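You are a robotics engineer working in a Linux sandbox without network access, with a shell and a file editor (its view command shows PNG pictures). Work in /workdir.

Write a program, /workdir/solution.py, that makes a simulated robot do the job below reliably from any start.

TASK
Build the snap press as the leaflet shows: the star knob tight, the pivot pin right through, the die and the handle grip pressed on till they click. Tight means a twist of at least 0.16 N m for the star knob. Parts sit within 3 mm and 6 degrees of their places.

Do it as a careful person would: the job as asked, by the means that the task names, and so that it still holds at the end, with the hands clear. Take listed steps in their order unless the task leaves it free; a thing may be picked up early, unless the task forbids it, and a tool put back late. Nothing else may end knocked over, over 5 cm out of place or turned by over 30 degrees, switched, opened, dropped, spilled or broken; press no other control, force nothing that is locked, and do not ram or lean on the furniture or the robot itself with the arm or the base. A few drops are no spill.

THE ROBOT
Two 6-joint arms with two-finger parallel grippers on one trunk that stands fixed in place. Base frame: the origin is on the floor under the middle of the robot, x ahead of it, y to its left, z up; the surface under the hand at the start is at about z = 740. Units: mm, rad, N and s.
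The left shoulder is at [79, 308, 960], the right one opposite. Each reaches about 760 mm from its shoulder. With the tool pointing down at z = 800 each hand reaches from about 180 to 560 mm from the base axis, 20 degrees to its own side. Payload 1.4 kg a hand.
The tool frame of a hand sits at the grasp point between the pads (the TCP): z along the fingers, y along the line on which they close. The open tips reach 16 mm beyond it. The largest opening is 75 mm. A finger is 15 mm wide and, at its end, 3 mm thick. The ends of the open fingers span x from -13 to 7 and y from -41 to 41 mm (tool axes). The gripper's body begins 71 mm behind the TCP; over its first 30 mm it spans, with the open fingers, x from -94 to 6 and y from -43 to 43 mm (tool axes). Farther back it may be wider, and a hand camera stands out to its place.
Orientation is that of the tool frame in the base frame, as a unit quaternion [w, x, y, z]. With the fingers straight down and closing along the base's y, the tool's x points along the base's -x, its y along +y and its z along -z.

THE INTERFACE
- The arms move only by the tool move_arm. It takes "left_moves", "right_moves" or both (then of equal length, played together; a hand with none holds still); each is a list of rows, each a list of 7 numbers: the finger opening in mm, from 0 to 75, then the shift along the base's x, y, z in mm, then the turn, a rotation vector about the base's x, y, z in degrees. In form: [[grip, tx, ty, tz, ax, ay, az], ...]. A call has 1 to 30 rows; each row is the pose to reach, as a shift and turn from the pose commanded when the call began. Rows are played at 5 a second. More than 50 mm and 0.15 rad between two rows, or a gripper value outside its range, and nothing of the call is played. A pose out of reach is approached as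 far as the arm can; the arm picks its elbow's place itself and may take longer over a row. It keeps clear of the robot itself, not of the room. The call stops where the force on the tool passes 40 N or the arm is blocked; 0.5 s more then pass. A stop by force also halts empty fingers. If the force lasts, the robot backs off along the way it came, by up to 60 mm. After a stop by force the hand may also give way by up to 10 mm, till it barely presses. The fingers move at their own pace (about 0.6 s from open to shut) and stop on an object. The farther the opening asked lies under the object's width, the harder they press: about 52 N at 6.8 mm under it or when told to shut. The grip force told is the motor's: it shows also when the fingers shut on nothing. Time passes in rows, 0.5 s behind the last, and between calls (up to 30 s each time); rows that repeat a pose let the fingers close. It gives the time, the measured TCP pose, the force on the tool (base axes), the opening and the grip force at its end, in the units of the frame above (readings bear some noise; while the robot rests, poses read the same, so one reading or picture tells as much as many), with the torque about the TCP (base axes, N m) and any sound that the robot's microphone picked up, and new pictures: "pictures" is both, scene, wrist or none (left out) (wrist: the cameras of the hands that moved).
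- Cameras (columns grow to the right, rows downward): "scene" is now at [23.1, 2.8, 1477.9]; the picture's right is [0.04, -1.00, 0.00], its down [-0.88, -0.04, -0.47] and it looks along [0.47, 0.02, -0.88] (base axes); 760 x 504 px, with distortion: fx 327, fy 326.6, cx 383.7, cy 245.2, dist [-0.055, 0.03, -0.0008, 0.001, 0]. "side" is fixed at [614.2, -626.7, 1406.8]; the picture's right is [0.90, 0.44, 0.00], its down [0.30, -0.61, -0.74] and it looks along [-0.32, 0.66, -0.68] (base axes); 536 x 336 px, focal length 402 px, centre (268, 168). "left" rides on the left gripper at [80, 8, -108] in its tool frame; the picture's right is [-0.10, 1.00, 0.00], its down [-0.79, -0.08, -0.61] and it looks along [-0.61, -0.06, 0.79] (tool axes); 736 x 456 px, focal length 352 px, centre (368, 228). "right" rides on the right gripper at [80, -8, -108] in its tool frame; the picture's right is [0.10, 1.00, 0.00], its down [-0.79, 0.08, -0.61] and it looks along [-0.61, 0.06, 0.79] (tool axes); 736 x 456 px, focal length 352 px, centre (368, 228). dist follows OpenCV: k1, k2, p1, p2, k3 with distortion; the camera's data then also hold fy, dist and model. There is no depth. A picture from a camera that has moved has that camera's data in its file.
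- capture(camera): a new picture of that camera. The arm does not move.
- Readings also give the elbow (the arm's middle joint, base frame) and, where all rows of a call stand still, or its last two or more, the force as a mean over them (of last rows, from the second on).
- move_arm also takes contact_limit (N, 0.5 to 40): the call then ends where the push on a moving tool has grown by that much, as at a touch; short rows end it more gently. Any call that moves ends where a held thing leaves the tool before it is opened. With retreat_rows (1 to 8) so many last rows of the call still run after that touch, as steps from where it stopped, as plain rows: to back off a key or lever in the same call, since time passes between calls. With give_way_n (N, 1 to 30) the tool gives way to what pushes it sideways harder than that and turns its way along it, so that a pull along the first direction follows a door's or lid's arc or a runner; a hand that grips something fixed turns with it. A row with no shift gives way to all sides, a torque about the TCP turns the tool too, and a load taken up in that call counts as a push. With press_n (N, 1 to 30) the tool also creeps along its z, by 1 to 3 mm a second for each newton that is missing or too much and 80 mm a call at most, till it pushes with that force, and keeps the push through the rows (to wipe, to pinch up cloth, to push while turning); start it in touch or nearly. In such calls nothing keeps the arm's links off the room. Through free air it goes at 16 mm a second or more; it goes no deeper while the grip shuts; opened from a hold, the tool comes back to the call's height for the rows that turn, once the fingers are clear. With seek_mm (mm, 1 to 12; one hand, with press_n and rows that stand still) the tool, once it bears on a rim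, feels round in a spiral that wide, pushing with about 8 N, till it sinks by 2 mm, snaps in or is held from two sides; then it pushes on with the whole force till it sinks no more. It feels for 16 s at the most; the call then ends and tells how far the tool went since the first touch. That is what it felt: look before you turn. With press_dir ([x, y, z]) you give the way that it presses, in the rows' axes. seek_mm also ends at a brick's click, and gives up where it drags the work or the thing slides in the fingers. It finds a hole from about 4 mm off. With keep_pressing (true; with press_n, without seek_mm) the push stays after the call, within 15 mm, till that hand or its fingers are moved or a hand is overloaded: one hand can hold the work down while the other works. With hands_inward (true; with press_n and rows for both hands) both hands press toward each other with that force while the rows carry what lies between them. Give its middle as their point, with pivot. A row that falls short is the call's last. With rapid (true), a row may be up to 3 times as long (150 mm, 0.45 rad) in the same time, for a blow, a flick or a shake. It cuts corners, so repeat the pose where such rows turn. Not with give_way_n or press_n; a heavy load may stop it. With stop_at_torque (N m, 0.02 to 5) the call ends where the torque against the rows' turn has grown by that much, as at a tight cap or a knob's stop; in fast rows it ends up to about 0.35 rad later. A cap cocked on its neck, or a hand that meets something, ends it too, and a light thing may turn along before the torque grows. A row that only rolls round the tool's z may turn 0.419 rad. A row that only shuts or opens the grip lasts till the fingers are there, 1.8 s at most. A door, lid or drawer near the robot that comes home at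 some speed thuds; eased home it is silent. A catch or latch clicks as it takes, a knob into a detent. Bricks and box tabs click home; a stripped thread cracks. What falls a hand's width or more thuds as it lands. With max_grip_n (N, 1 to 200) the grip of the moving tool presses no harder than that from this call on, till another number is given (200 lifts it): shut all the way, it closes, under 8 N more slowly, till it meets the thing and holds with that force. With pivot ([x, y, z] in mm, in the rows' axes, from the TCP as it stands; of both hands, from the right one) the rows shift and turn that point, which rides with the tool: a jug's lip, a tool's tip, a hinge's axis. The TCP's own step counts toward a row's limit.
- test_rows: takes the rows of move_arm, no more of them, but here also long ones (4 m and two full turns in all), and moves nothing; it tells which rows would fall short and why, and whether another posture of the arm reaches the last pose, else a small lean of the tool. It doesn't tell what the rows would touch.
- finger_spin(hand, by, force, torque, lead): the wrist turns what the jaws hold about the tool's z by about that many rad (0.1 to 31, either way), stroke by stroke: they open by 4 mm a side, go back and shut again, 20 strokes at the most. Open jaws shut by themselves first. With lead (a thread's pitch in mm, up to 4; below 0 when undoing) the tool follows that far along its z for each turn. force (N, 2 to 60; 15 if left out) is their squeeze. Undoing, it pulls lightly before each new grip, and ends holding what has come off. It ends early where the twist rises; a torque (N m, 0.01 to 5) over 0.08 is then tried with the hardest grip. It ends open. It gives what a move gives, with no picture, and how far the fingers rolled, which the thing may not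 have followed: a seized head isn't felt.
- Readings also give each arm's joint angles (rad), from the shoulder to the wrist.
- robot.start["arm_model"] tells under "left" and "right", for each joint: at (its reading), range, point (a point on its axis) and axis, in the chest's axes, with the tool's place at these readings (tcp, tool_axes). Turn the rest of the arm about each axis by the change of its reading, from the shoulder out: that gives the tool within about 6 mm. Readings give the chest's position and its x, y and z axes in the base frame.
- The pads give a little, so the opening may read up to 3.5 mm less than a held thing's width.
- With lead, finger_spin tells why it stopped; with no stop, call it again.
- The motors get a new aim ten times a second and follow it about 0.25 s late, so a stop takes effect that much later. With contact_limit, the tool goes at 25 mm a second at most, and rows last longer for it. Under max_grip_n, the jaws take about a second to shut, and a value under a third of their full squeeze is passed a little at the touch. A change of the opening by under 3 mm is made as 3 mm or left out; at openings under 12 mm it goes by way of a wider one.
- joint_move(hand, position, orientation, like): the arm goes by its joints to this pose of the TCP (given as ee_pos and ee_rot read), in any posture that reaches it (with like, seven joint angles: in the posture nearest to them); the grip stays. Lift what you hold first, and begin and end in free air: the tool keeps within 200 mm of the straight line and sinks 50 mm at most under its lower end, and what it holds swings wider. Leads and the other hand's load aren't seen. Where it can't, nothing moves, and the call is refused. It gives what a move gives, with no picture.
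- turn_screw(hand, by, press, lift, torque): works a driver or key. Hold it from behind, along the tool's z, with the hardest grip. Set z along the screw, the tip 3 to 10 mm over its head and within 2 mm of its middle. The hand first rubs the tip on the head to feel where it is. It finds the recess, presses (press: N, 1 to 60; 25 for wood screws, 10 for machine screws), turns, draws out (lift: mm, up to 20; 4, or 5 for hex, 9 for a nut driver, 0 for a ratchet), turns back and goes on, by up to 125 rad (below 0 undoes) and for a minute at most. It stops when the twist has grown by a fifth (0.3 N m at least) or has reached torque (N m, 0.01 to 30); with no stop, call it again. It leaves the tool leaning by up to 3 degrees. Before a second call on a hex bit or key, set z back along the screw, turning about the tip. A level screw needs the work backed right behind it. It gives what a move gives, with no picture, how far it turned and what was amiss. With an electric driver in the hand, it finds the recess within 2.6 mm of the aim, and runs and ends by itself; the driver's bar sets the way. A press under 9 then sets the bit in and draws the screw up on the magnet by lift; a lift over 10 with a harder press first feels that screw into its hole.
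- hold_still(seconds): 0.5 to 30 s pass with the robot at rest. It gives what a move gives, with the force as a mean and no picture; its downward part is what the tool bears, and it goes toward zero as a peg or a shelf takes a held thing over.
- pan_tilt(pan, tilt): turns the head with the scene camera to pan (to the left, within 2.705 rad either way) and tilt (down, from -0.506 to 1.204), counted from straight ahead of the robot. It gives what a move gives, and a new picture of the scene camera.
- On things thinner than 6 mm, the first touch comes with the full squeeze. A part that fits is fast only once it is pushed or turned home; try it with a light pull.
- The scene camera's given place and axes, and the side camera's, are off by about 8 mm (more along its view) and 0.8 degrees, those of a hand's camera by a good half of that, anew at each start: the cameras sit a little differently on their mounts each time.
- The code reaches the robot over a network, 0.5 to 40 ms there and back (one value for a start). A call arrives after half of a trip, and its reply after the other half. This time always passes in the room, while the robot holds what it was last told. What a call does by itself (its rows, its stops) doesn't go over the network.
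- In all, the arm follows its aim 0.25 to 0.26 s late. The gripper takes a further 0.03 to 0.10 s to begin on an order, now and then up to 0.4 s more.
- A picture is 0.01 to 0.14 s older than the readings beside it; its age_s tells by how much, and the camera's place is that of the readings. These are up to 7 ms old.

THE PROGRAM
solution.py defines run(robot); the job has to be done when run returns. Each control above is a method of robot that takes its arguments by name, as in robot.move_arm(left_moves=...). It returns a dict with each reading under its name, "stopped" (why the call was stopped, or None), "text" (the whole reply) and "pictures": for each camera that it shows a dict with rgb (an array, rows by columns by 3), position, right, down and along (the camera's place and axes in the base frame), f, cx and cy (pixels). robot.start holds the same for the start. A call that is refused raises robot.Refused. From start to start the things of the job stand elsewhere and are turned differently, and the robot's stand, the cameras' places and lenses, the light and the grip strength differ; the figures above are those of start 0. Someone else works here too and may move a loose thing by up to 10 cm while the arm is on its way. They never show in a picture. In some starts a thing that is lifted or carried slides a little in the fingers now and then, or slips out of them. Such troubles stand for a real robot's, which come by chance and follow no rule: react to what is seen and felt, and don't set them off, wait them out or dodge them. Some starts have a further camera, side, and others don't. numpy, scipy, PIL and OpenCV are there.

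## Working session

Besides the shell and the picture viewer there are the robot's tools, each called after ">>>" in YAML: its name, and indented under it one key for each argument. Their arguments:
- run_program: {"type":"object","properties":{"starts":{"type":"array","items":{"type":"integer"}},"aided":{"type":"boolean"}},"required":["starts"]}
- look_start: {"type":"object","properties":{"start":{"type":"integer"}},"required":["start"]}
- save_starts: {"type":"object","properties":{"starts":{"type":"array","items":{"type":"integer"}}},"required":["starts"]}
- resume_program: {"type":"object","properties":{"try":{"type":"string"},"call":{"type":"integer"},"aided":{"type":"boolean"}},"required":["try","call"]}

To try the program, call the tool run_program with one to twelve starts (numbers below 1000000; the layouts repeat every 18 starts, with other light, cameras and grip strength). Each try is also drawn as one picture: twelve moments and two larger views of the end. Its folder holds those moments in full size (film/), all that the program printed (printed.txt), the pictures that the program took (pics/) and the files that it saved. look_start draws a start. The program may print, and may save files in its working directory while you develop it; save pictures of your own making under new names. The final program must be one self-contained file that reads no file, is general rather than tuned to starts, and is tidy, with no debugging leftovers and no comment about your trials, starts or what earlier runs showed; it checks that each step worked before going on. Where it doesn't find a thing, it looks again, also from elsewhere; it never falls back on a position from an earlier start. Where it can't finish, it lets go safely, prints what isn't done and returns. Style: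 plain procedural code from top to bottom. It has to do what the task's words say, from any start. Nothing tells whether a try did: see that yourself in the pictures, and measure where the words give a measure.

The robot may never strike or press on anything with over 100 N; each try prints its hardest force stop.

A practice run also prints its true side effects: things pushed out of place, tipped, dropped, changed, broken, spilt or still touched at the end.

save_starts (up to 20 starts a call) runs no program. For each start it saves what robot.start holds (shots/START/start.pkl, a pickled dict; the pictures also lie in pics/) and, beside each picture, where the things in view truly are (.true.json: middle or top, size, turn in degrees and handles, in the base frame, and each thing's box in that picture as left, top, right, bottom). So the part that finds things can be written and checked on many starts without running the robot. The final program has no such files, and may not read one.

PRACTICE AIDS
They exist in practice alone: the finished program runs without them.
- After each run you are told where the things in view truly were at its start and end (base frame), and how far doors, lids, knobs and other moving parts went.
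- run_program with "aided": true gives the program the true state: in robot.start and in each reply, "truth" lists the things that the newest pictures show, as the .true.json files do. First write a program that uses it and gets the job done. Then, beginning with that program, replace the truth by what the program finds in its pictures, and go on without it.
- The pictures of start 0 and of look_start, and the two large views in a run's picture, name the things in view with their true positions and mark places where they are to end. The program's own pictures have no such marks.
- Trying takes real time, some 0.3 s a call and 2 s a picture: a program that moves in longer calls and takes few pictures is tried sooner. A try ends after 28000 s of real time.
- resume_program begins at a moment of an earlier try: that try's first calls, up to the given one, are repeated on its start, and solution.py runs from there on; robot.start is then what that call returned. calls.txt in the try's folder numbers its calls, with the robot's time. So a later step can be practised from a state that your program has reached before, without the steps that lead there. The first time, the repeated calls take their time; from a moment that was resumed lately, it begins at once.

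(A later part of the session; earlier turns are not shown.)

View /workdir/v/a.png

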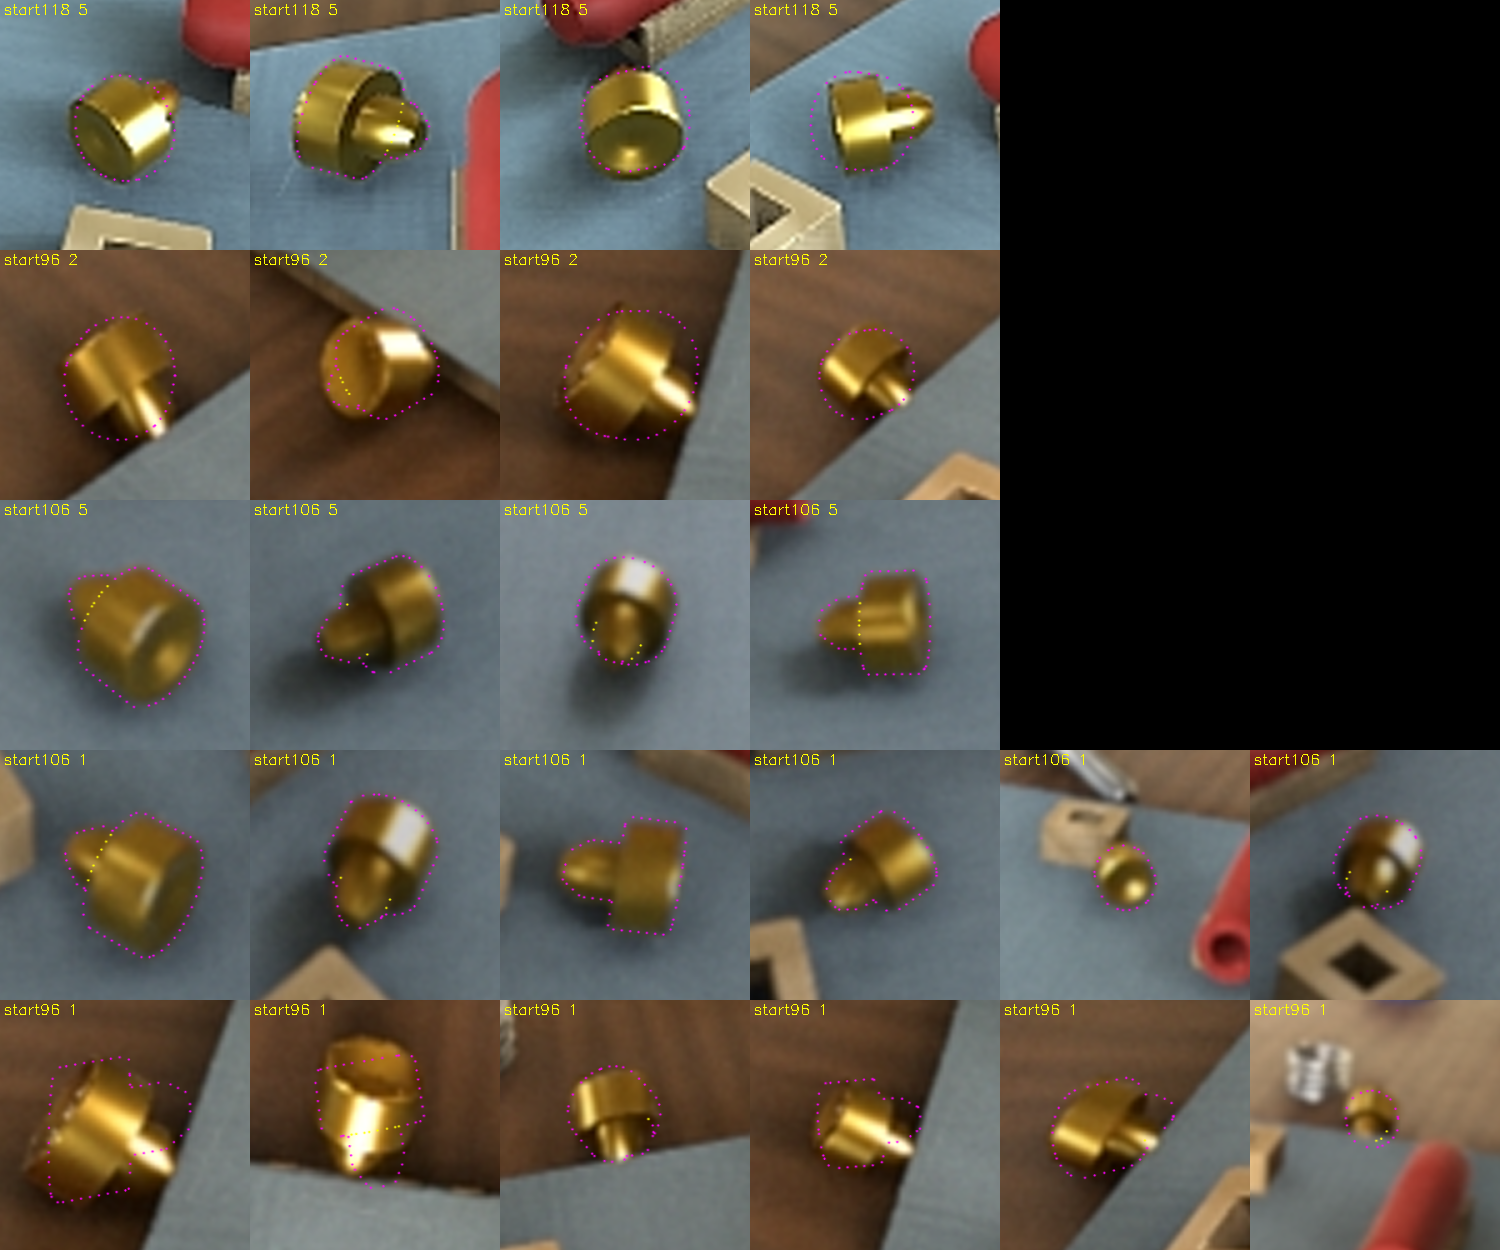

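```bash
cd /workdir && wc -l src/*.py && cat src/i_parts.py
```

```text
   138 src/a_poses.py
   212 src/b_shapes.py
   182 src/c_vision.py
   114 src/d_arm.py
   145 src/e_plan.py
   194 src/f_move.py
   127 src/g_calib.py
   214 src/h_find.py
   313 src/i_parts.py
   168 src/j_grasp.py
   127 src/k_hold.py
    73 src/k_room.py
   314 src/l_insert.py
    63 src/m_knob.py
   159 src/x_job.py
    56 src/y_debug.py
    12 src/z_run.py
  2611 total


# ------------------------------------------------------------------ finding the parts

def cover(view, items, grow=0):
    """The pixels that models cover; their poses are given in the camera's frame."""
    mask = np.zeros(view['rgb'].shape[:2], np.uint8)
    for model, T in items:
        for solid_ in model['solids']:
            X = apply(T, solid_['V'])
            front, back = X[X[:, 2] > 20], X[X[:, 2] <= 20]
            if len(front):
                t = (20 - back[:, None, 2:]) / (front[:, 2:] - back[:, None, 2:])
                X = np.vstack([front, (back[:, None] * (1 - t) + front * t).reshape(-1, 3)])
                cv2.fillConvexPoly(mask, cv2.convexHull((project(view, X) * 4).astype(np.int32)), 1, shift=2)
    return cv2.dilate(mask, np.ones((2 * grow + 1,) * 2, np.uint8)) > 0


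def other_arm_in(picture):
    """The pixels that the other arm covers."""
    view = picture['view']
    mask = np.zeros(view['rgb'].shape[:2], np.uint8)
    for centres, radii in view['arms']:
        X = apply(picture['look'], centres[0])
        for point, radius in zip(X[X[:, 2] > 50], radii[X[:, 2] > 50]):
            size = (radius + 4) * view['f'] * norm(point) / point[2] ** 2
            cv2.circle(mask, project(view, point).astype(int).tolist(), int(size), 1, -1)
    return mask > 0


def contrast_map(picture):
    """How each pixel differs from the board or table round it: at all, and in brightness."""
    view, look = picture['view'], picture['look']
    if 'contrast' not in view:
        image = smoothed(view) + 8
        known = cover(view, picture['others'], 2)
        top, rim = [cover(view, [(block(*BOARD, z, 0), look)]) for z in (-.1, TABLE_Z)]
        grey, colour = np.full(known.shape, 9, np.float32), np.full(known.shape, 9, np.float32)
        for ground in (top, ~rim):
            # Black and white squares in place of what is not ground leave the median as it is.
            checks = (np.indices(known[1::3, 1::3].shape).sum(0) % 2 * 255).astype(np.uint8)
            small = np.where((ground & ~known)[1::3, 1::3, None], np.minimum(image[1::3, 1::3], 255), checks[..., None])
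            usual = cv2.resize(cv2.medianBlur(small.astype(np.uint8), 33), known.shape[::-1]).astype(np.float32)
            change = np.log(np.minimum(image, 255) / np.maximum(usual, 8))
            level = change.mean(2)
            tint = np.sqrt(np.mean((change - level[..., None]) ** 2, 2))
            near = cv2.dilate(ground.astype(np.uint8), np.ones((5, 5), np.uint8)).astype(bool) | (rim & ~top)
            better = near & (np.hypot(level, 5 * tint) < np.hypot(grey, 5 * colour))
            grey[better], colour[better] = level[better], tint[better]
        view['contrast'] = np.array([ramp(np.hypot(grey, 5 * colour), .15, .45), ramp(grey, .1, -.4)], np.float16)
    return view['contrast']


def cue_map(picture, paint):
    """How much each pixel looks like a part of this paint."""
    view = picture['view']
    if ('cue', paint) not in view:
        cue = paint_score(smoothed(view), paint)
        if paint not in ('green', 'red'):
            contrast, dark = contrast_map(picture)
            cue = cue * contrast * (.4 + .6 * dark if paint == 'black' else 1)
        view['cue', paint] = (cv2.morphologyEx(cue, cv2.MORPH_CLOSE, np.ones((5, 5), np.uint8)) * 255).astype(np.uint8)
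    return view['cue', paint]


def cue_at(pictures, paint, points):
    """How much the pictures agree that there is something of this paint at each point."""
    total, weight = np.zeros(len(points)), np.full(len(points), .4)
    for picture in pictures:
        view = picture['view']
        if 'hidden' not in picture:
            picture['hidden'] = cover(view, picture['others'], 1) | other_arm_in(picture)
        X = apply(picture['look'], points)
        shown = np.nonzero(in_picture(view, X))[0]
        column, row = project(view, X[shown]).round().astype(int).T
        worth = ~picture['hidden'][row, column] * np.minimum(400 / X[shown, 2], 1) ** 2
        total[shown] += worth * cue_map(picture, paint)[row, column] / 255
        weight[shown] += worth
    return total / weight


def within(points, bounds):
    return np.all((points[..., :2] > bounds[::2]) & (points[..., :2] < bounds[1::2]), -1)


def ground_under(points):
    on_plate = within(apply(inv(state['things']['base']), points), PLATE)
    return np.select([on_plate, within(points, BOARD)], [PLATE_Z, 0.], TABLE_Z)


def off_board(points):
    return norm(points[..., :2] - np.clip(points[..., :2], BOARD[::2], BOARD[1::2]))


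def likely_spots(name, pictures, most):
    """Places on the table where the pictures show something with a part's paint."""
    x, y = np.arange(-280, 340, 4.), np.arange(-540, 541, 4.)
    cells, spots = np.array(grid(x, y, [0.])).T, []
    for height in (13, 84) if name == 'ram' else (13,):
        cells[:, 2] = ground_under(cells) + height
        cue = cue_at(pictures, PARTS[name]['paint'], cells) * (distance_to(surroundings(name), cells) > 4)
        cue = cv2.GaussianBlur(cue.reshape(len(x), len(y)) ** 2, (0, 0), 1.5)
        spots += [cells[row * len(y) + column] * [1, 1, 0] for row, column in peaks(cue, 11, most)]
    return [spot + UP * (PLATE_Z - TABLE_Z / 2) * (ground_under(spot) > 0) for spot in spots]


@functools.lru_cache(None)
def probes(name):
    """Points inside a part, and points just outside it."""
    V = MODELS[name]['V']
    points = np.random.default_rng(0).uniform(V.min(0) - 10, V.max(0) + 10, (6000, 3))
    away = distance_to([(MODELS[name], np.eye(4))], points)
    return points[away < -1][:60], points[(away > 5) & (away < 9)][:60]


def likely_poses(name, pictures, spot):
    """For each way in which a part can rest, the poses near a spot that best fill what shows there."""
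    model, (inside, outside) = MODELS[name], probes(name)
    radius = norm(model['V'] - model['middle']).max()
    reach, size = int(radius * .6 / 4) + 2, int(radius * 1.6 / 4) + 7
    across, heights = np.arange(-size, size + 1) * 4., np.arange(-16, 2 * radius + 12, 4.)
    voxels = np.array(grid(spot[0] + across, spot[1] + across, spot[2] + heights)).T
    volume = (cue_at(pictures, PARTS[name]['paint'], voxels) ** 2).astype(np.float32)
    strides = np.array([len(across) * len(heights), len(heights), 1])
    offsets = square(reach, 1).astype(int)
    leans = np.array([np.eye(4), rx(22), rx(-22), ry(22), ry(-22)])
    guesses = []
    for rest in PARTS[name]['rests']:
        yaws = [0] if PARTS[name]['round'] and abs(rest[2, 2]) > .99 else np.arange(0, 360, 10)
        T = (leans[:, None] @ rz(yaws) @ rest @ pose(None, -model['middle'])).reshape(-1, 4, 4)
        T[:, 2, 3] -= (model['V'] @ T[:, 2, :3].T + T[:, 2, 3]).min(0) - TABLE_Z / 2
        score = np.repeat([1, .93, .93, .93, .93], len(yaws))[:, None]
        filled = []
        for points in (inside, outside):
            cell = (placed(T, points) - [across[0], across[0], -16]) / 4
            filled.append(sum(volume[index[:, None] + offsets @ strides] for index in (cell.round().astype(int) @ strides).T))
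        score = score * (filled[0] - .6 * filled[1]) / len(inside)
        for rows in (len(yaws), len(T), len(T)):
            k, j = np.unravel_index(score[:rows].argmax(), score.shape)
            guesses.append((score[k, j], pose(None, spot + 4 * offsets[j]) @ T[k]))
            score[np.einsum('nij,ij->n', T[:, :3, :3], T[k, :3, :3]) > 2.9] = -1
    return guesses


def best_pictures(pictures, point, most):
    """The pictures that show a point best, from differing sides."""
    worth, sides = [], []
    for picture in pictures:
        X = apply(picture['look'], point + np.vstack([np.eye(3), -np.eye(3)]) * 12)
        X = X[in_picture(picture['view'], X)]
        eye = inv(picture['look'])[:3, 3]
        clear = np.ones(len(X), bool)
        for model, T in picture['others']:
            for solid_ in model['solids']:
                clear &= ray_entry(solid_, inv(T)[:3, 3], X @ T[:3, :3]) > .93
        worth.append(clear.sum() / norm(eye - point))
        sides.append(unit(eye - point))
    worth, chosen = np.array(worth), []
    while len(chosen) < most and worth.max(initial=0) > 0:
        k = worth.argmax()
        chosen.append(pictures[k])
        worth *= .5 + .5 * ramp(angle_between(sides, sides[k]), 0, 40)
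        worth[k] = 0
    return chosen


def upright_doubt(name, T, mm, degrees):
    """A covariance for a part's pose, from deviations of its middle along the work frame's axes."""
    carry = adjoint(inv(T) @ pose(None, middle_of(name, T)))
    return carry @ spread(mm, degrees) @ carry.T


def middle_of(name, T):
    return apply(T, MODELS[name]['middle'])


def heights_over_ground(name, T):
    """How far a part is above the board or the base on it, and above the table."""
    points = apply(T, np.vstack([MODELS[name]['V'], MODELS[name]['skin']]))
    ground = ground_under(points)
    return [(points[:, 2] - ground)[over].min(initial=np.inf) for over in (ground >= 0, ground < 0)]


def rests_near(name, T):
    """Poses near T in which a part lies flat or leans on the board's edge, each with its doubt in degrees."""
    ups, middle = np.array([rest[2, :3] for rest in PARTS[name]['rests']]), middle_of(name, T)
    if PARTS[name]['round']:
        ups[:, :2] = unit(T[2, :2]) * norm(ups[:, :2])[:, None]
    up = ups[angle_between(T[2, :3], ups).argmin()]
    flat = about(middle, swing(T[:3, :3] @ up, UP)) @ T
    poses = [(flat, apply(flat, MODELS[name]['V'])[:, 2].min() - ground_under(apply(flat, LOADS[name][:3])), .4)]
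    edge = np.abs(middle[[0, 0, 1, 1]] - BOARD).argmin()
    for angle in np.arange(1, 40):
        leaning = about(middle, [ry(-angle), ry(angle), rx(angle), rx(-angle)][edge]) @ flat
        on_board, on_table = heights_over_ground(name, leaning)
        if on_table <= on_board:
            if on_board - on_table < 2:
                poses.append((leaning, on_table, 2.))
            break
    return [(shift(0, 0, -height) @ P, degrees) for P, height, degrees in poses if abs(height) < 6]


def fit_resting(name, T, pictures, rounds=NEAR):
    """Fits a part that lies about, making use of the ways in which it can rest."""
    def judged(found, likely):
        T = found['T']
        cradled = 'cradle' in PARTS[name] and norm((T - PARTS[name]['cradle'])[:3, 3]) < 6
        sunk = 0 if cradled else -distance_to(surroundings(name), apply(T, probes(name)[0])).min()
        likely *= ramp(min(heights_over_ground(name, T)), 25, 9) * ramp(sunk, 6, 2) * ramp(found['count'], 0, 80)
        likely *= .7 + .3 * ramp(off_board(middle_of(name, T)), 230, 130)
        return dict(found, worth=found['score'] * likely)
    free = fit(MODELS[name], T, upright_doubt(name, T, (8, 8, 4), (8, 8, 10)), pictures, rounds)
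    fits = [judged(free, .6 if name == 'spring' else .85)]
    for T, degrees in rests_near(name, free['T']) + rests_near(name, T) * (name == 'spring'):
        doubt = upright_doubt(name, T, (5, 5, .4 + degrees / 4), (degrees, degrees, 10))
        fits.append(judged(fit(MODELS[name], T, doubt, pictures, NEAR[1:]), 1))
    return max(fits, key=lambda found: found['worth'])


def search(name, views):
    """Finds a part in some views; gives the best fit, with its worth, or None."""
    model, pictures = MODELS[name], [world_shot(view, name) for view in views]
    if 'cradle' in PARTS[name]:
        T = PARTS[name]['cradle']
        found = fit(model, T, upright_doubt(name, T, (2, 2, .7), 1.5), best_pictures(pictures, middle_of(name, T), 8))
        note('  cradle', name, found['score'])  #DBG
        if found['score'] > .45:
            return dict(found, worth=found['score'] + .15)
    guesses, offsets = [], np.array(grid(*[np.arange(-14, 15, 2)] * 2, [-4.5, 0, 4.5])).T
    twin = about((0, 55, 0), rz(180)) if name == 'head' else about(model['middle'], rx(180))
    for spot in likely_spots(name, pictures, 8):
        poses = likely_poses(name, pictures, spot)
        best = max(poses, key=lambda guess: guess[0])
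        chosen = best_pictures(pictures, middle_of(name, best[1]), 6)
        for filled, T in poses:
            for turned in [T, T @ twin] * bool(filled > .5 * best[0] > 0):
                score = match(model, turned, chosen, offsets)
                guesses.append((score.max() * filled ** .5, pose(None, offsets[score.argmax()]) @ turned, chosen))
    guesses.sort(key=lambda guess: -guess[0])
    fits, tried = [], []
    for score, T, chosen in guesses:
        crowd = [P for P in tried if norm(middle_of(name, P) - middle_of(name, T)) < 30]
        known = any(angle_between(P[:3, 2], T[:3, 2]) < 5 and angle_between(P[:3, 0], T[:3, 0]) < 5 for P in crowd)
        if len(tried) < 12 and len(crowd) < 6 and not known and score > .55 * guesses[0][0]:
            tried.append(T)
            fits.append(fit_resting(name, T, chosen, WIDE[1:]))
    for f in fits: note('  try', name, middle_of(name, f['T']), f['score'], f['worth'], f['count'], angle_between(UP, f['T'][:3, 2]))  #DBG
    if not fits:
        return None
    T = max(fits, key=lambda found: found['worth'] * found['count'] ** .2)['T']
    return fit_resting(name, T, best_pictures(pictures, middle_of(name, T), 10))


def lose(name, fall=0):
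    state['last_seen'][name] = shift(0, 0, -fall) @ state['things'].pop(name)


def look_round(need, count):
    """Views of the table's cells from the hands that are near them, kept high over whatever lies there."""
    for arm in state['arms'].values():
        park(arm)
    state['fixtures']['unseen'] = block(-300, 2000, -2000, 2000, 0, 100), np.eye(4)
    try:
        aside = np.average(CELLS[:, 1], weights=need)
        return [view for hand, arm in state['arms'].items() if aside * SIDE[hand] > -120 for view in sweep(arm, need, count)]
    finally:
        del state['fixtures']['unseen']


def search_seat(name, views):
    """Finds a part that has been left in or at its seat; gives the best fit, with its worth."""
    model, seat = MODELS[name], seat_of(name)
    pictures = best_pictures([world_shot(view, name) for view in views], middle_of(name, seat), 6)
    offsets = np.array(grid(*[np.arange(-12, 13, 2)] * 2, np.arange(0, SEATS[name]['entry'] + 1, 2))).T @ seat[:3, :3].T
    score = match(model, seat, pictures, offsets)
    tries = [fit(model, T, upright_doubt(name, T, 3, 4), pictures) for T in (seat, pose(None, offsets[score.argmax()]) @ seat)]
    found = max(tries, key=merit)
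    note('  at seat', name, found['score'], found['count'], six(gap(seat, found['T'])))  #DBG
    return dict(found, worth=found['score'] * ramp(found['count'], 0, 60))


def find_again(name):
    """Looks for a part round the place where it was last seen, and then all over the table."""
    last = middle_of(name, state['last_seen'].get(name, np.eye(4)))
    away, views = norm((CELLS - last)[:, :2]), []
    by_seat = SEATS[name]['on'] in state['things'] and norm((last - middle_of(name, seat_of(name)))[:2]) < 90
    for reach, count, enough in ((110, 5, .5), (220, 7, .42), (600, 10, .3)):
        views += look_round(1 / (1 + (away / reach) ** 4), count)
        found = search(name, views)
        if by_seat:
            found = max(filter(None, [found, search_seat(name, views)]), key=lambda each: each['worth'])
        note('again', name, keep('again', views), found and found['worth'], found and middle_of(name, found['T']))  #DBG
        if found and found['worth'] > enough:
            state['things'][name] = found['T']
            state['last_seen'].pop(name, None)
            return
    raise Setback('the %s was not found' % name)


def find_leaflet(views):
    """Finds the leaflet that stands behind the board, so that the arms keep off it."""
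    model, offsets = MODELS['leaflet'], square(60, 5)
    pictures, guesses = [world_shot(view, 'leaflet') for view in views], []
    for x, y, yaw in zip(*grid([170, 290], np.arange(-240, 241, 120), np.arange(-40, 41, 4))):
        T = shift(x, y, TABLE_Z) @ rz(yaw) @ ry(30)
        score = match(model, T, pictures[:1], offsets)
        guesses.append((score.max(), pose(None, offsets[score.argmax()]) @ T))
    guesses.sort(key=lambda guess: -guess[0])
    tries = [fit(model, T, upright_doubt('leaflet', T, (15, 15, 1), (.2, .2, 4)), pictures, WIDE) for _, T in guesses[:5]]
    found = max(tries, key=merit)
    note('leaflet', np.array([g[0] for g in guesses[:5]]), np.array([t['score'] for t in tries]), found['T'][:3, 3], bearing_of(found['T']))  #DBG
    return found['T'] if found['score'] > .2 else None
def bearing_of(T): return np.degrees(np.arctan2(T[1, 0], T[0, 0]))  #DBG
```

```bash
cd /workdir && cat src/a_poses.py src/b_shapes.py
```

```text
"""Builds the snap press with two arms and their hand cameras.

Order of work: find the press, calibrate each arm against it, survey the table,
then fit die, head, knob, spring, ram, lever, pin and grip, checking each one.
Poses are 4 x 4 matrices in mm. The work frame belongs to the press: its origin
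lies on the board under the base, z points up and y from the column to the anvil.
"""
import functools
import math

import cv2
import numpy as np
from scipy.sparse.csgraph import dijkstra
from scipy.spatial import ConvexHull
from scipy.spatial.transform import Rotation

DEG = math.pi / 180
UP = np.array([0., 0., 1.])
rng = np.random.default_rng(0)
state = {}


# ------------------------------------------------------------------ poses

def pose(R=None, p=(0, 0, 0)):
    T = np.eye(4)
    if R is not None:
        T[:3, :3] = R
    T[:3, 3] = p
    return T


def shift(x, y, z):
    return pose(None, (x, y, z))


def spin(axis, angle):
    """Turns about x, y or z (axis 0, 1 or 2), one for each angle given."""
    angle = np.asarray(angle, float)
    T = np.tile(np.eye(4), angle.shape + (1, 1))
    i, j = (axis + 1) % 3, (axis + 2) % 3
    T[..., i, i] = T[..., j, j] = np.cos(angle)
    T[..., j, i] = np.sin(angle)
    T[..., i, j] = -np.sin(angle)
    return T


def rx(degrees):
    return spin(0, np.radians(degrees))


def ry(degrees):
    return spin(1, np.radians(degrees))


def rz(degrees):
    return spin(2, np.radians(degrees))


def rotation(vector):
    return cv2.Rodrigues(np.asarray(vector, float).reshape(3))[0]


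def rotvec(R):
    return Rotation.from_matrix(R).as_rotvec()


def inv(T):
    out = np.zeros_like(T)
    out[..., :3, :3] = np.swapaxes(T[..., :3, :3], -1, -2)
    out[..., :3, 3] = -(out[..., :3, :3] @ T[..., :3, 3:])[..., 0]
    out[..., 3, 3] = 1
    return out


def apply(T, X):
    return np.asarray(X, float) @ T[:3, :3].T + T[:3, 3]


def placed(poses, points):
    """Points carried by each of several poses."""
    return points @ np.swapaxes(poses[..., :3, :3], -1, -2) + poses[..., None, :3, 3]


def step(d):
    """The pose of a six-vector: a shift and a rotation vector."""
    return pose(rotation(d[3:]), d[:3])


def gap(A, B):
    """The six-vector that leads from pose A to pose B, in A's axes."""
    D = inv(A) @ B
    return np.r_[D[:3, 3], rotvec(D[:3, :3])]


def adjoint(T):
    """Carries a small step made in frame T over to the frame in which T is given."""
    A = np.zeros((6, 6))
    A[:3, :3] = A[3:, 3:] = T[:3, :3]
    A[:3, 3:] = np.cross(T[:3, 3], T[:3, :3].T).T
    return A


def spread(mm, degrees):
    """A pose covariance from standard deviations, one or three of each kind."""
    return np.diag(np.r_[np.broadcast_to(mm, 3), np.radians(np.broadcast_to(degrees, 3))] ** 2)


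def norm(v):
    return np.linalg.norm(v, axis=-1)


def unit(v):
    v = np.asarray(v, float)
    return v / np.maximum(norm(v), 1e-9)[..., None]


def angle_between(a, b):
    return np.degrees(np.arccos(np.clip(np.sum(unit(a) * unit(b), -1), -1, 1)))


def swing(a, b):
    """The shortest turn that takes direction a to direction b."""
    return pose(rotation(unit(np.cross(a, b)) * angle_between(a, b) * DEG))


def about(point, turn):
    """A turn made about a point."""
    return pose(None, point) @ turn @ pose(None, -np.asarray(point, float))


def ramp(x, low, high):
    return np.clip((x - low) / (high - low), 0, 1)


def grid(*axes):
    """Every combination of the given values, as one flat array for each axis."""
    return [a.ravel() for a in np.meshgrid(*axes, indexing='ij')]


# ------------------------------------------------------------------ shapes of the things

PAINTS = ['any', 'green', 'steel', 'brass', 'black', 'red', 'board', 'wood', 'hole', 'finger', 'paper', 'coil', 'none']
SMOOTH, CREASE, DRAWN = range(3)


def ring(r, z, x=0, y=0, n=24):
    a = np.arange(n) * 2 * np.pi / n
    r = r * (1 + (1 - math.cos(math.pi / n)) * 2 / 3)
    return np.c_[x + r * np.cos(a), y + r * np.sin(a), np.full(n, float(z))]


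def lathe(profile, x=0, y=0):
    return np.vstack([ring(r, z, x, y) for r, z in profile])


def oblong(x0, x1, y0, y1, z, r=0):
    corners = np.array([[x1 - r, y1 - r], [x0 + r, y1 - r], [x0 + r, y0 + r], [x1 - r, y0 + r]], float)
    a = np.radians(np.arange(4)[:, None] * 90 + ([0, 30, 60, 90] if r else [0]))
    xy = (corners[:, None] + r * np.stack([np.cos(a), np.sin(a)], -1)).reshape(-1, 2)
    return np.c_[xy, np.full(len(xy), float(z))]


def slab(x0, x1, y0, y1, z0, z1, r=0, top=0, foot=0):
    """A block with upright edges of radius r, and rounded at its top and foot."""
    def layer(inset, z):
        return oblong(x0 + inset, x1 - inset, y0 + inset, y1 - inset, z, max(r - inset, .2) if r else 0)
    low = [layer(foot, z0), layer(.3 * foot, z0 + .3 * foot), layer(0, z0 + foot)] if foot else [layer(0, z0)]
    high = [layer(0, z1 - top), layer(.3 * top, z1 - .3 * top), layer(top, z1)] if top else [layer(0, z1)]
    return np.vstack(low + high)


def solid(points, paint, creases=False):
    """A convex body; only its outline is looked for unless its creases show, too."""
    return dict(V=np.asarray(points, float), paint=paint, creases=creases)


def loop(points, normal, paint):
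    """A closed line drawn on a face, with the given paint inside it."""
    return dict(V=np.asarray(points, float), paint=paint, normal=np.asarray(normal, float))


def loop_edges(item):
    P, normal = item['V'], item['normal']
    ends = np.c_[np.arange(len(P)), np.roll(np.arange(len(P)), -1)]
    outward = unit(np.cross(P[ends[:, 1]] - P, normal))
    outward *= np.sign(np.sum(outward * (P - P.mean(0))))
    return ends, np.stack([np.tile(normal, (len(P), 1)), outward], 1), np.full(len(P), DRAWN)


def hull_edges(hull, creases):
    normals = hull.equations[:, :3]
    face, corner = np.nonzero(hull.neighbors > np.arange(len(normals))[:, None])
    pair = np.stack([normals[face], normals[hull.neighbors[face, corner]]], 1)
    cosine = np.sum(pair[:, 0] * pair[:, 1], 1)
    ends = np.c_[hull.simplices[face, (corner + 1) % 3], hull.simplices[face, (corner + 2) % 3]]
    real = cosine < .99995
    return ends[real], pair[real], np.where((cosine[real] < .8) & creases, CREASE, SMOOTH)


def body(hull, paint):
    """What is needed of a convex solid for hiding and for bumping: planes and a rounded box."""
    P = hull.points[hull.vertices]
    middle, half = (P.max(0) + P.min(0)) / 2, np.ptp(P, axis=0) / 2
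    orders = np.array([[0, 1, 2], [1, 2, 0], [2, 0, 1]])
    corners = (half[orders[:, :2]].sum(1) - np.abs(P - middle)[:, orders[:, :2]].sum(2).max(0)) / (2 - math.sqrt(2))
    order = orders[corners.argmax()]
    return dict(V=P, planes=np.unique(hull.equations.round(4), axis=0), paint=paint, middle=middle, order=order,
                radius=norm(P - middle).max(), half=half[order], corner=min(corners.max(), *half[order[:2]]))


def build(*items):
    """A model: the edges of solids and loops, the solids themselves, and points all over them."""
    edges, solids, skin, first = [], [], [], 0
    for item in items:
        paint = PAINTS.index(item['paint'])
        if 'normal' in item:
            (ends, normals, kind), owner = loop_edges(item), -1
        else:
            hull = ConvexHull(item['V'])
            (ends, normals, kind), owner = hull_edges(hull, item['creases']), len(solids)
            solids.append(body(hull, paint))
            skin += [item['V'][ends[:, 0]] * t + item['V'][ends[:, 1]] * (1 - t) for t in np.linspace(0, 1, 12)]
        edges.append((item['V'], ends + first, normals, kind, np.full(len(ends), owner), np.full(len(ends), paint)))
        first += len(item['V'])
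    model = dict(zip(('V', 'ends', 'normals', 'kind', 'owner', 'paint'), map(np.concatenate, zip(*edges))))
    skin = np.vstack(skin)
    model['skin'] = skin[np.unique((skin / 11).round(), axis=0, return_index=True)[1]]
    model['solids'] = solids
    model['middle'] = (model['V'].max(0) + model['V'].min(0)) / 2
    return model


ACROSS = ry(90) @ rz(90)      # takes x, y, z to y, z, x
LENGTHWISE = rx(-90)          # takes z to y
BOARD = (-190, 90, -330, 330)
PLATE = (-42, 42, -100, 105)
TABLE_Z, PLATE_Z = -9, 16.2


def base_items(T=np.eye(4)):
    """The base of the press, standing upright at pose T."""
    post = np.vstack([oblong(-w, w, -60 - w, w - 60, z) for w, z in ((11, 85), (11, 110), (9.15, 113.2))])
    items = [solid(slab(*PLATE, 0, PLATE_Z, 13.7, 3.8, 3.2), 'green'),
             solid(slab(-19, 19, -79, -41, 12, 85, 3.8, 3.6), 'green'),
             solid(post, 'steel', True),
             solid(lathe([(3.9, 113.2), (3.9, 128.5), (2.6, 130)], 0, -60), 'steel'),
             solid(lathe([(17, PLATE_Z), (17, 29.3)], 0, 40), 'steel', True),
             loop(ring(5.9, 29.3, 0, 40), UP, 'hole'),
             loop(apply(ACROSS, oblong(-75.2, -44.8, 45.3, 64, -19)), -T[:3, 0], 'any')]
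    return [dict(item, V=apply(T, item['V'])) for item in items]


def board_items():
    """The board that the press stands on, with its holders and cradles."""
    rim = oblong(*BOARD, 0)
    rim = np.vstack([np.linspace(rim[k], rim[(k + 1) % 4], 12, endpoint=False) for k in range(4)])
    blocks = [(13.4, 46.6, 183.4, 216.6, 0, 30), (-144.6, -115.4, 255.4, 284.6, 0, 16), (-65, -35, 185, 255, 0, 12),
              (-65.5, -44.5, -285, -245, 0, 14), (-61.5, -48.5, -295, -235, 0, 8),
              (-141.8, -118.2, -287.3, -272.7, 0, 16), (-158.5, -147.5, -284, -276, 0, 10.5)]
    return [loop(rim, UP, 'board'), *[solid(slab(*size), 'wood') for size in blocks],
            loop(oblong(21.2, 38.8, 191.2, 208.8, 30), UP, 'hole'),
            loop(oblong(-136.8, -123.2, 263.2, 276.8, 16), UP, 'hole')]


def head_model():
    items = [solid(slab(-19, 19, -22, 120, 0, 30, 6.4, 1.2), 'green'),
             solid(slab(-7.7, 7.7, 48, 76, 28, 61), 'green', True),
             solid(lathe([(10.4, 30), (10.4, 34)], 0, 100), 'steel'),
             loop(ring(8.4, 34, 0, 100), UP, 'hole'),
             loop(ring(8.4, 0, 0, 100), -UP, 'hole'),
             loop(oblong(-11.4, 11.4, -11.4, 11.4, 30), UP, 'hole'),
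             loop(oblong(-11.4, 11.4, -11.4, 11.4, 0), -UP, 'hole')]
    for s in (-1, 1):
        items += [solid(slab(*sorted((6.75 * s, 15 * s)), 48, 76, 28, 87, 1.5, 1.2), 'green'),
                  loop(apply(ACROSS, ring(4.1, 15 * s, 62, 73)), (s, 0, 0), 'hole'),
                  loop(apply(ACROSS, ring(4.1, 6.75 * s, 62, 73)), (-s, 0, 0), 'hole')]
    return build(*items)


def knob_model():
    a = np.radians((np.arange(6)[:, None] * 60 + [-7, 7]).ravel())
    lobes = [np.c_[r * np.cos(a), r * np.sin(a), np.full(12, z)] for r, z in ((16, 6), (17, 8), (17, 20), (15.6, 23))]
    return build(solid(np.vstack(lobes), 'black'), solid(lathe([(13.2, 0), (13.2, 6)]), 'steel'),
                 loop(ring(7, 23), UP, 'any'), loop(ring(4, 23), UP, 'hole'), loop(ring(4, 0), -UP, 'hole'))


def lever_model():
    return build(
        solid(apply(ACROSS, slab(-13.6, 58.5, -12, 12, -5.7, 5.7, 4)), 'black'),
        solid(apply(LENGTHWISE, lathe([(5.4, 58.5), (5.4, 70.6)])), 'steel'),
        solid(apply(LENGTHWISE, lathe([(9, 70.6), (9, 75.6)])), 'steel'),
        solid(apply(LENGTHWISE, lathe([(5.45, 75.6), (5.45, 116.4), (3.7, 120.4)])), 'steel'),
        *[loop(apply(ACROSS, ring(4.15, 5.7 * s)), (s, 0, 0), 'any') for s in (-1, 1)])


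def turned_model(paint, *profiles, loops=()):
    return build(*[solid(lathe(profile), paint) for profile in profiles], *loops)


# A finger in sections: z, front and back x, and outer and inner y beyond the pad's face.
FINGER = np.array([[13.8, 5, -5.5, 2.3, 0], [5, 4.4, -14, 4.8, 0], [-6, 4, -24, 6.6, 0], [-20, 5, -36, 10.5, 1],
                   [-38, 5, -55, 18.2, 2.7], [-52, 4, -90, 25, 3]])


@functools.lru_cache(None)
def fingers(opening):
    items = [solid(slab(-94, 4, -70, 70, -110, -62), 'none')]
    for s in (-1, 1):
        cuts = [[[front, inner, z], [front, outer, z], [back, inner + min(3, .8 * outer), z], [back, inner, z]]
                for z, front, back, outer, inner in FINGER]
        cuts = (np.array(cuts) + [0, opening / 2, 0]) * [1, s, 1]
        items += [solid(np.vstack(cuts[k:k + 2]), 'finger') for k in range(len(cuts) - 1)]
    return build(*items)


# Each part goes on along its own -z.
MODELS = {
    'base': build(*base_items()),
    'board': build(*board_items()),
    'press': build(*base_items(), *board_items()),
    'leaflet': build(solid(slab(1, 170, -210, 210, 0, 304), 'none'),
                     loop(apply(ACROSS, oblong(-210, 210, 0, 304, 0)), (-1, 0, 0), 'paper')),
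    'die': turned_model('brass', [(2.8, 0), (5.6, 4.4), (5.6, 11)], [(11, 11), (11, 23), (10, 24)]),
    'head': head_model(),
    'knob': knob_model(),
    'spring': turned_model('coil', [(13, 0), (14, 1.2), (14, 18.8), (13, 20)]),
    'ram': turned_model('steel', [(5.8, 0), (8.1, 4.5), (8.1, 80)], [(14.5, 80), (14.5, 89), (13.5, 90)]),
    'lever': lever_model(),
    'pin': turned_model('brass', [(1.8, 0), (3.7, 3.5), (3.7, 36.5)], [(7.5, 36.5), (7.5, 49.2), (6.7, 50)]),
    'grip': turned_model('red', [(11.2, 0), (12.1, 1), (12.1, 5), (11.5, 11)],
                         [(11.5, 11), (12.1, 50), (12.1, 65), (11.7, 86), (10.9, 93.5), (7.6, 99.6)],
                         loops=[loop(ring(6.8, 0), -UP, 'hole')]),
}
# Where the weight of each part acts, and its mass in kg.
LOADS = {'die': (0, 0, 15, .04), 'head': (0, 53, 24, .42), 'knob': (0, 0, 12, .03), 'spring': (0, 0, 10, .02),
         'ram': (0, 0, 52, .15), 'lever': (0, 40, 0, .17), 'pin': (0, 0, 33, .03), 'grip': (0, 0, 52, .03)}
NO_LOAD = np.zeros(4)

# A part's main paint, whether it is round about its z, how it can rest, and where its cradle holds it.
PARTS = {
    'head': dict(paint='green', round=False, rests=[ry(0), ry(90), ry(-90)]),
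    'grip': dict(paint='red', round=True, rests=[ry(90), ry(0)], cradle=shift(-50, 170, 17) @ LENGTHWISE),
    'lever': dict(paint='black', round=False, rests=[rx(2.5) @ ry(90), rx(2.5) @ ry(-90), ry(0)], cradle=shift(-55, -290.5, 20)),
    'pin': dict(paint='brass', round=True, rests=[ry(83.5), ry(180)], cradle=shift(-110, -280, 17.5) @ ry(-90)),
    'die': dict(paint='brass', round=True, rests=[ry(0), ry(56), ry(90), ry(180)], cradle=shift(-130, 270, 5)),
    'ram': dict(paint='steel', round=True, rests=[ry(0), ry(85.2), ry(180)], cradle=shift(30, 200, 0)),
    'spring': dict(paint='coil', round=True, rests=[ry(0), ry(90)]),
    'knob': dict(paint='black', round=True, rests=[ry(0), rz(30), ry(90), ry(90) @ rz(30), ry(180)]),
}
```

```bash
cd /workdir && cat src/c_vision.py
```

```text
# ------------------------------------------------------------------ pictures

def paint_score(colours, paint):
    """How well colours suit a paint, from 0 to 1."""
    r, g, b = colours[..., 0], colours[..., 1], colours[..., 2]
    top = np.maximum(np.maximum(r, g), b) + 8
    if paint == 'green':
        return ramp((g - np.maximum(r, b * 1.04)) / top, .03, .13) * ramp((g - r) / top, .1, .25)
    if paint == 'red':
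        return ramp((r - np.maximum(g, b)) / top, .3, .5) * ramp((g - b) / top, .2, .1)
    if paint == 'brass':
        return ramp((np.minimum(g, r) - b) / top, .25, .42) * ramp((r - g) / top, -.1, 0)
    if paint == 'wood':
        return ramp((r - b) / top, .1, .2) * ramp((r - g) / top, .3, .2)
    if paint == 'board':
        return ramp((b - r) / top, -.12, 0) * ramp((g - b) / top, .2, .1)
    if paint in ('steel', 'coil', 'black', 'finger', 'paper'):
        return ramp((top - 8 - np.minimum(np.minimum(r, g), b)) / (top + 15), .42, .25)
    return np.ones_like(r)


def project(view, X):
    """Pixels of points given in the camera's frame."""
    return X[..., :2] / np.maximum(X[..., 2:], 1e-3) * view['f'] + view['centre']


def in_picture(view, X, border=4):
    uv = project(view, X)
    return (X[..., 2] > 25) & np.all((uv > border) & (uv < np.array(view['rgb'].shape[1::-1]) - 1 - border), -1)


def ray_entry(solid_, eye, rays):
    """At what multiple of their length rays enter a solid; infinite where they miss it."""
    entry = np.full(len(rays), np.inf)
    middle = solid_['middle'] - eye
    near = np.nonzero(middle @ middle - (rays @ middle) ** 2 / np.sum(rays * rays, 1) < solid_['radius'] ** 2)[0]
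    if len(near):
        planes = solid_['planes']
        slope = rays[near] @ planes[:, :3].T + 1e-12
        t = -(planes[:, :3] @ eye + planes[:, 3]) / slope
        first, last = np.where(slope < 0, t, -np.inf).max(1), np.where(slope > 0, t, np.inf).min(1)
        entry[near] = np.where((first < last) & (last > 0), first, np.inf)
    return entry


def outline(view, model, T, others=(), spacing=4.):
    """Points on the visible edges of a model at pose T in the camera's frame, with their normals."""
    V, ends, kind = model['V'], model['ends'], model['kind']
    facing = np.einsum('ekj,ej->ek', model['normals'], unit(inv(T)[:3, 3] - V[ends[:, 0]]))
    rim = (facing[:, 0] * facing[:, 1] < 0) & (kind != DRAWN)
    shown = rim | (kind == CREASE) & (facing.min(1) > .12) | (kind == DRAWN) & (facing[:, 0] > .2)
    shown = np.nonzero(shown & (model['paint'] != PAINTS.index('none')))[0]
    A, B = apply(T, V[ends[shown, 0]]), apply(T, V[ends[shown, 1]])
    length = norm(np.cross(B - A, unit(A + B))) * view['f'] / np.maximum((A[:, 2] + B[:, 2]) / 2, 60)
    run_up = np.cumsum(length)
    stations = np.arange(spacing / 2, length.sum(), spacing)
    k = np.minimum(np.searchsorted(run_up, stations), len(length) - 1)
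    X = B[k] - (B - A)[k] * ((run_up[k] - stations) / length[k])[:, None]
    inside = in_picture(view, X)
    edge, along, X = shown[k][inside], (B - A)[k][inside], X[inside]

    def flat(direction):
        return (direction - X * direction[:, 2:] / X[:, 2:])[:, :2]
    normal = unit(flat(along))[:, ::-1] * [1, -1]
    outward = np.where(kind[edge, None] == DRAWN, model['normals'][edge, 1], model['normals'][edge].sum(1))
    normal *= np.where(np.sum(normal * flat(outward @ T[:3, :3].T), 1) < 0, -1, 1)[:, None]

    # One ray just inside each edge tells if it is hidden, one just outside what lies behind it.
    n, aside = len(X), np.c_[normal, np.zeros(len(X))] * X[:, 2:] / view['f']
    rays = np.vstack([X - .3 * aside, X + 1.5 * aside])
    clear = 1 - .8 / norm(X) - .004 * (kind[edge] == DRAWN)
    seen, behind, depth = np.ones(n, bool), np.zeros(n, int), np.full(n, np.inf)
    for j, (other, place) in enumerate([(model, T)] + list(others)):
        eye, local = inv(place)[:3, 3], rays @ place[:3, :3]
        for number, solid_ in enumerate(other['solids']):
            entry = ray_entry(solid_, eye, local)
            if j == 0:
                entry[np.tile(model['owner'][edge] == number, 2)] = np.inf
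            seen &= (entry[:n] > clear) & (entry[n:] > .96)
            behind[entry[n:] < depth] = solid_['paint']
            depth = np.minimum(depth, entry[n:])
    paint = model['paint'][edge]
    faint = (kind[edge] != DRAWN) & (~rim[edge] | (behind == paint))
    seen &= ~(faint & rim[edge] & (depth < 1.012))
    points = dict(X=apply(inv(T), X), uv=project(view, X), normal=normal, paint=paint, faint=faint, edge=edge)
    return {key: value[seen] for key, value in points.items()}


def edge_gate(paint, inner, outer):
    """How well the colours on the two sides of an edge suit a thing of this paint."""
    within, beyond = paint_score(inner, paint), paint_score(outer, paint)
    darker = ramp((outer.mean(-1) - inner.mean(-1)) / (outer.mean(-1) + 10), -.05, .25)
    if paint in ('green', 'red', 'brass', 'board', 'wood', 'paper'):
        return within * (1 - .9 * beyond)
    if paint in ('black', 'finger'):
        return within * np.maximum(.3 + .7 * darker, 1 - beyond)
    return darker if paint == 'hole' else within


def find_edges(view, points, reach):
    """The best edges along each point's normal: their offsets in pixels, and their weights."""
    s, normal = np.arange(-reach - 4, reach + 4.01, .5), points['normal']
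    image, colour = view['rgb'].astype(np.float32), 0
    for k in (-1, 0, 1):
        P = (points['uv'] + k * normal[:, ::-1] * [-1, 1])[:, None] + normal[:, None] * s[:, None]
        colour = colour + cv2.remap(image, P.astype(np.float32), None, cv2.INTER_LINEAR, borderMode=cv2.BORDER_REPLICATE) / 3
    change = colour[:, 3:] - colour[:, :-3]
    grey = change.mean(2)
    slope = np.sqrt(grey ** 2 + 3 * np.mean((change - grey[..., None]) ** 2, 2))
    s, colour = (s[3:] + s[:-3]) / 2, (colour[:, 1:-2] + colour[:, 2:-1]) / 2
    before, peak, after = slope[:, 4:-6], slope[:, 5:-5], slope[:, 6:-4]
    offset = s[5:-5] + .25 * np.clip((after - before) / np.maximum(2 * peak - before - after, 1e-6), -1, 1)
    inner, outer = colour[:, :-10], colour[:, 10:]
    contrast = peak / (12 + .12 * np.maximum(inner.mean(2), outer.mean(2)))
    weight = contrast ** 2 / (contrast ** 2 + .25) * ((peak >= before) & (peak > after))
    weight *= ramp(peak / (cv2.dilate(slope, np.ones((1, 13), np.uint8))[:, 5:-5] + 1e-3), .1, .6)
    for paint in np.unique(points['paint']):
        i, name = points['paint'] == paint, PAINTS[paint]
        weight[i] *= np.where(points['faint'][i, None], .4 * paint_score(inner[i], name) * paint_score(outer[i], name),
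                              .03 + .97 * edge_gate(name, inner[i], outer[i]))
    best = np.argsort(-weight, 1)[:, :5]
    return np.take_along_axis(offset, best, 1), np.take_along_axis(weight, best, 1)


def pull(view, points, edges, T, blur):
    """How the edges found pull on a model at pose T: normal equations for a step, and their support."""
    X, (offset, weight) = apply(T, points['X']), edges
    moved = np.sum((project(view, X) - points['uv']) * points['normal'], 1)
    near = weight * np.exp(-.5 * ((offset - moved[:, None]) / blur) ** 2)
    total = near.sum(1)
    miss = (near * offset).sum(1) / np.maximum(total, 1e-9) - moved
    trust = total / (total + .25) / (blur ** 2 + 1)
    by_shift = np.c_[points['normal'], -np.sum(points['normal'] * X[:, :2], 1) / X[:, 2]] * view['f'] / X[:, 2:]
    by_shift = by_shift @ T[:3, :3]
    J = np.c_[by_shift, np.cross(points['X'], by_shift)]
    return J.T @ (J * trust[:, None]), J.T @ (trust * miss), near.max(1)[~points['faint']]


WIDE = ((20, (10, 7, 5)), (10, (4, 3, 2)), (5, (2, 1.2, 1)))
NEAR = ((8, (4, 3, 2)), (5, (2, 1.2, 1)))
FINE = ((4, (1.5, 1)),)


def shot(view, camera, slack, others=()):
    """A picture for fitting: its camera's pose, that pose's covariance, and what else stands in it."""
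    return dict(view=view, look=inv(camera), slack=slack, others=[(m, inv(camera) @ T) for m, T in others])


def fit(model, T, doubt, shots, rounds=NEAR, prior=None):
    """Lays a model onto the edges in several pictures, from pose T.

    The pose is known beforehand as prior, with covariance doubt. Gives the pose, its covariance,
    the share of its outline that lies on edges, and what each picture says by itself.
    """
    prior, known = T if prior is None else prior, np.linalg.inv(doubt)
    each = [dict(shot=s, T=s['look'] @ T, H=np.zeros((6, 6)), g=np.zeros(6), support=np.zeros(0)) for s in shots]
    H = known
    for reach, blurs in rounds:
        live = []
        for e in each:
            e['points'] = outline(e['shot']['view'], model, e['T'], e['shot']['others'])
            if len(e['points']['X']) >= 6:
                e['edges'] = find_edges(e['shot']['view'], e['points'], reach)
                live.append(e)
        for blur in np.repeat(blurs, 3):
            H, g = known, -known @ gap(prior, T)
            for e in live:
                e['H'], e['g'], e['support'] = pull(e['shot']['view'], e['points'], e['edges'], e['T'], blur)
                e['g'] = e['g'] + e['H'] @ gap(e['shot']['look'] @ T, e['T'])
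                carry = adjoint(inv(e['T']))
                e['slack'] = carry @ e['shot']['slack'] @ carry.T
                e['share'] = np.linalg.inv(np.eye(6) + e['H'] @ e['slack'])
                H, g = H + e['share'] @ e['H'], g + e['share'] @ e['g']
            move = np.linalg.solve(H, g)
            T = T @ step(move)
            for e in live:
                e['g'] = e['g'] - e['H'] @ move
                e['T'] = e['shot']['look'] @ T @ step(e['slack'] @ e['share'] @ e['g'])
    support = np.concatenate([e['support'] for e in each] + [np.zeros(0)])
    return dict(T=T, doubt=np.linalg.inv(H), score=support.sum() / (len(support) + 4), count=len(support), each=each)
```

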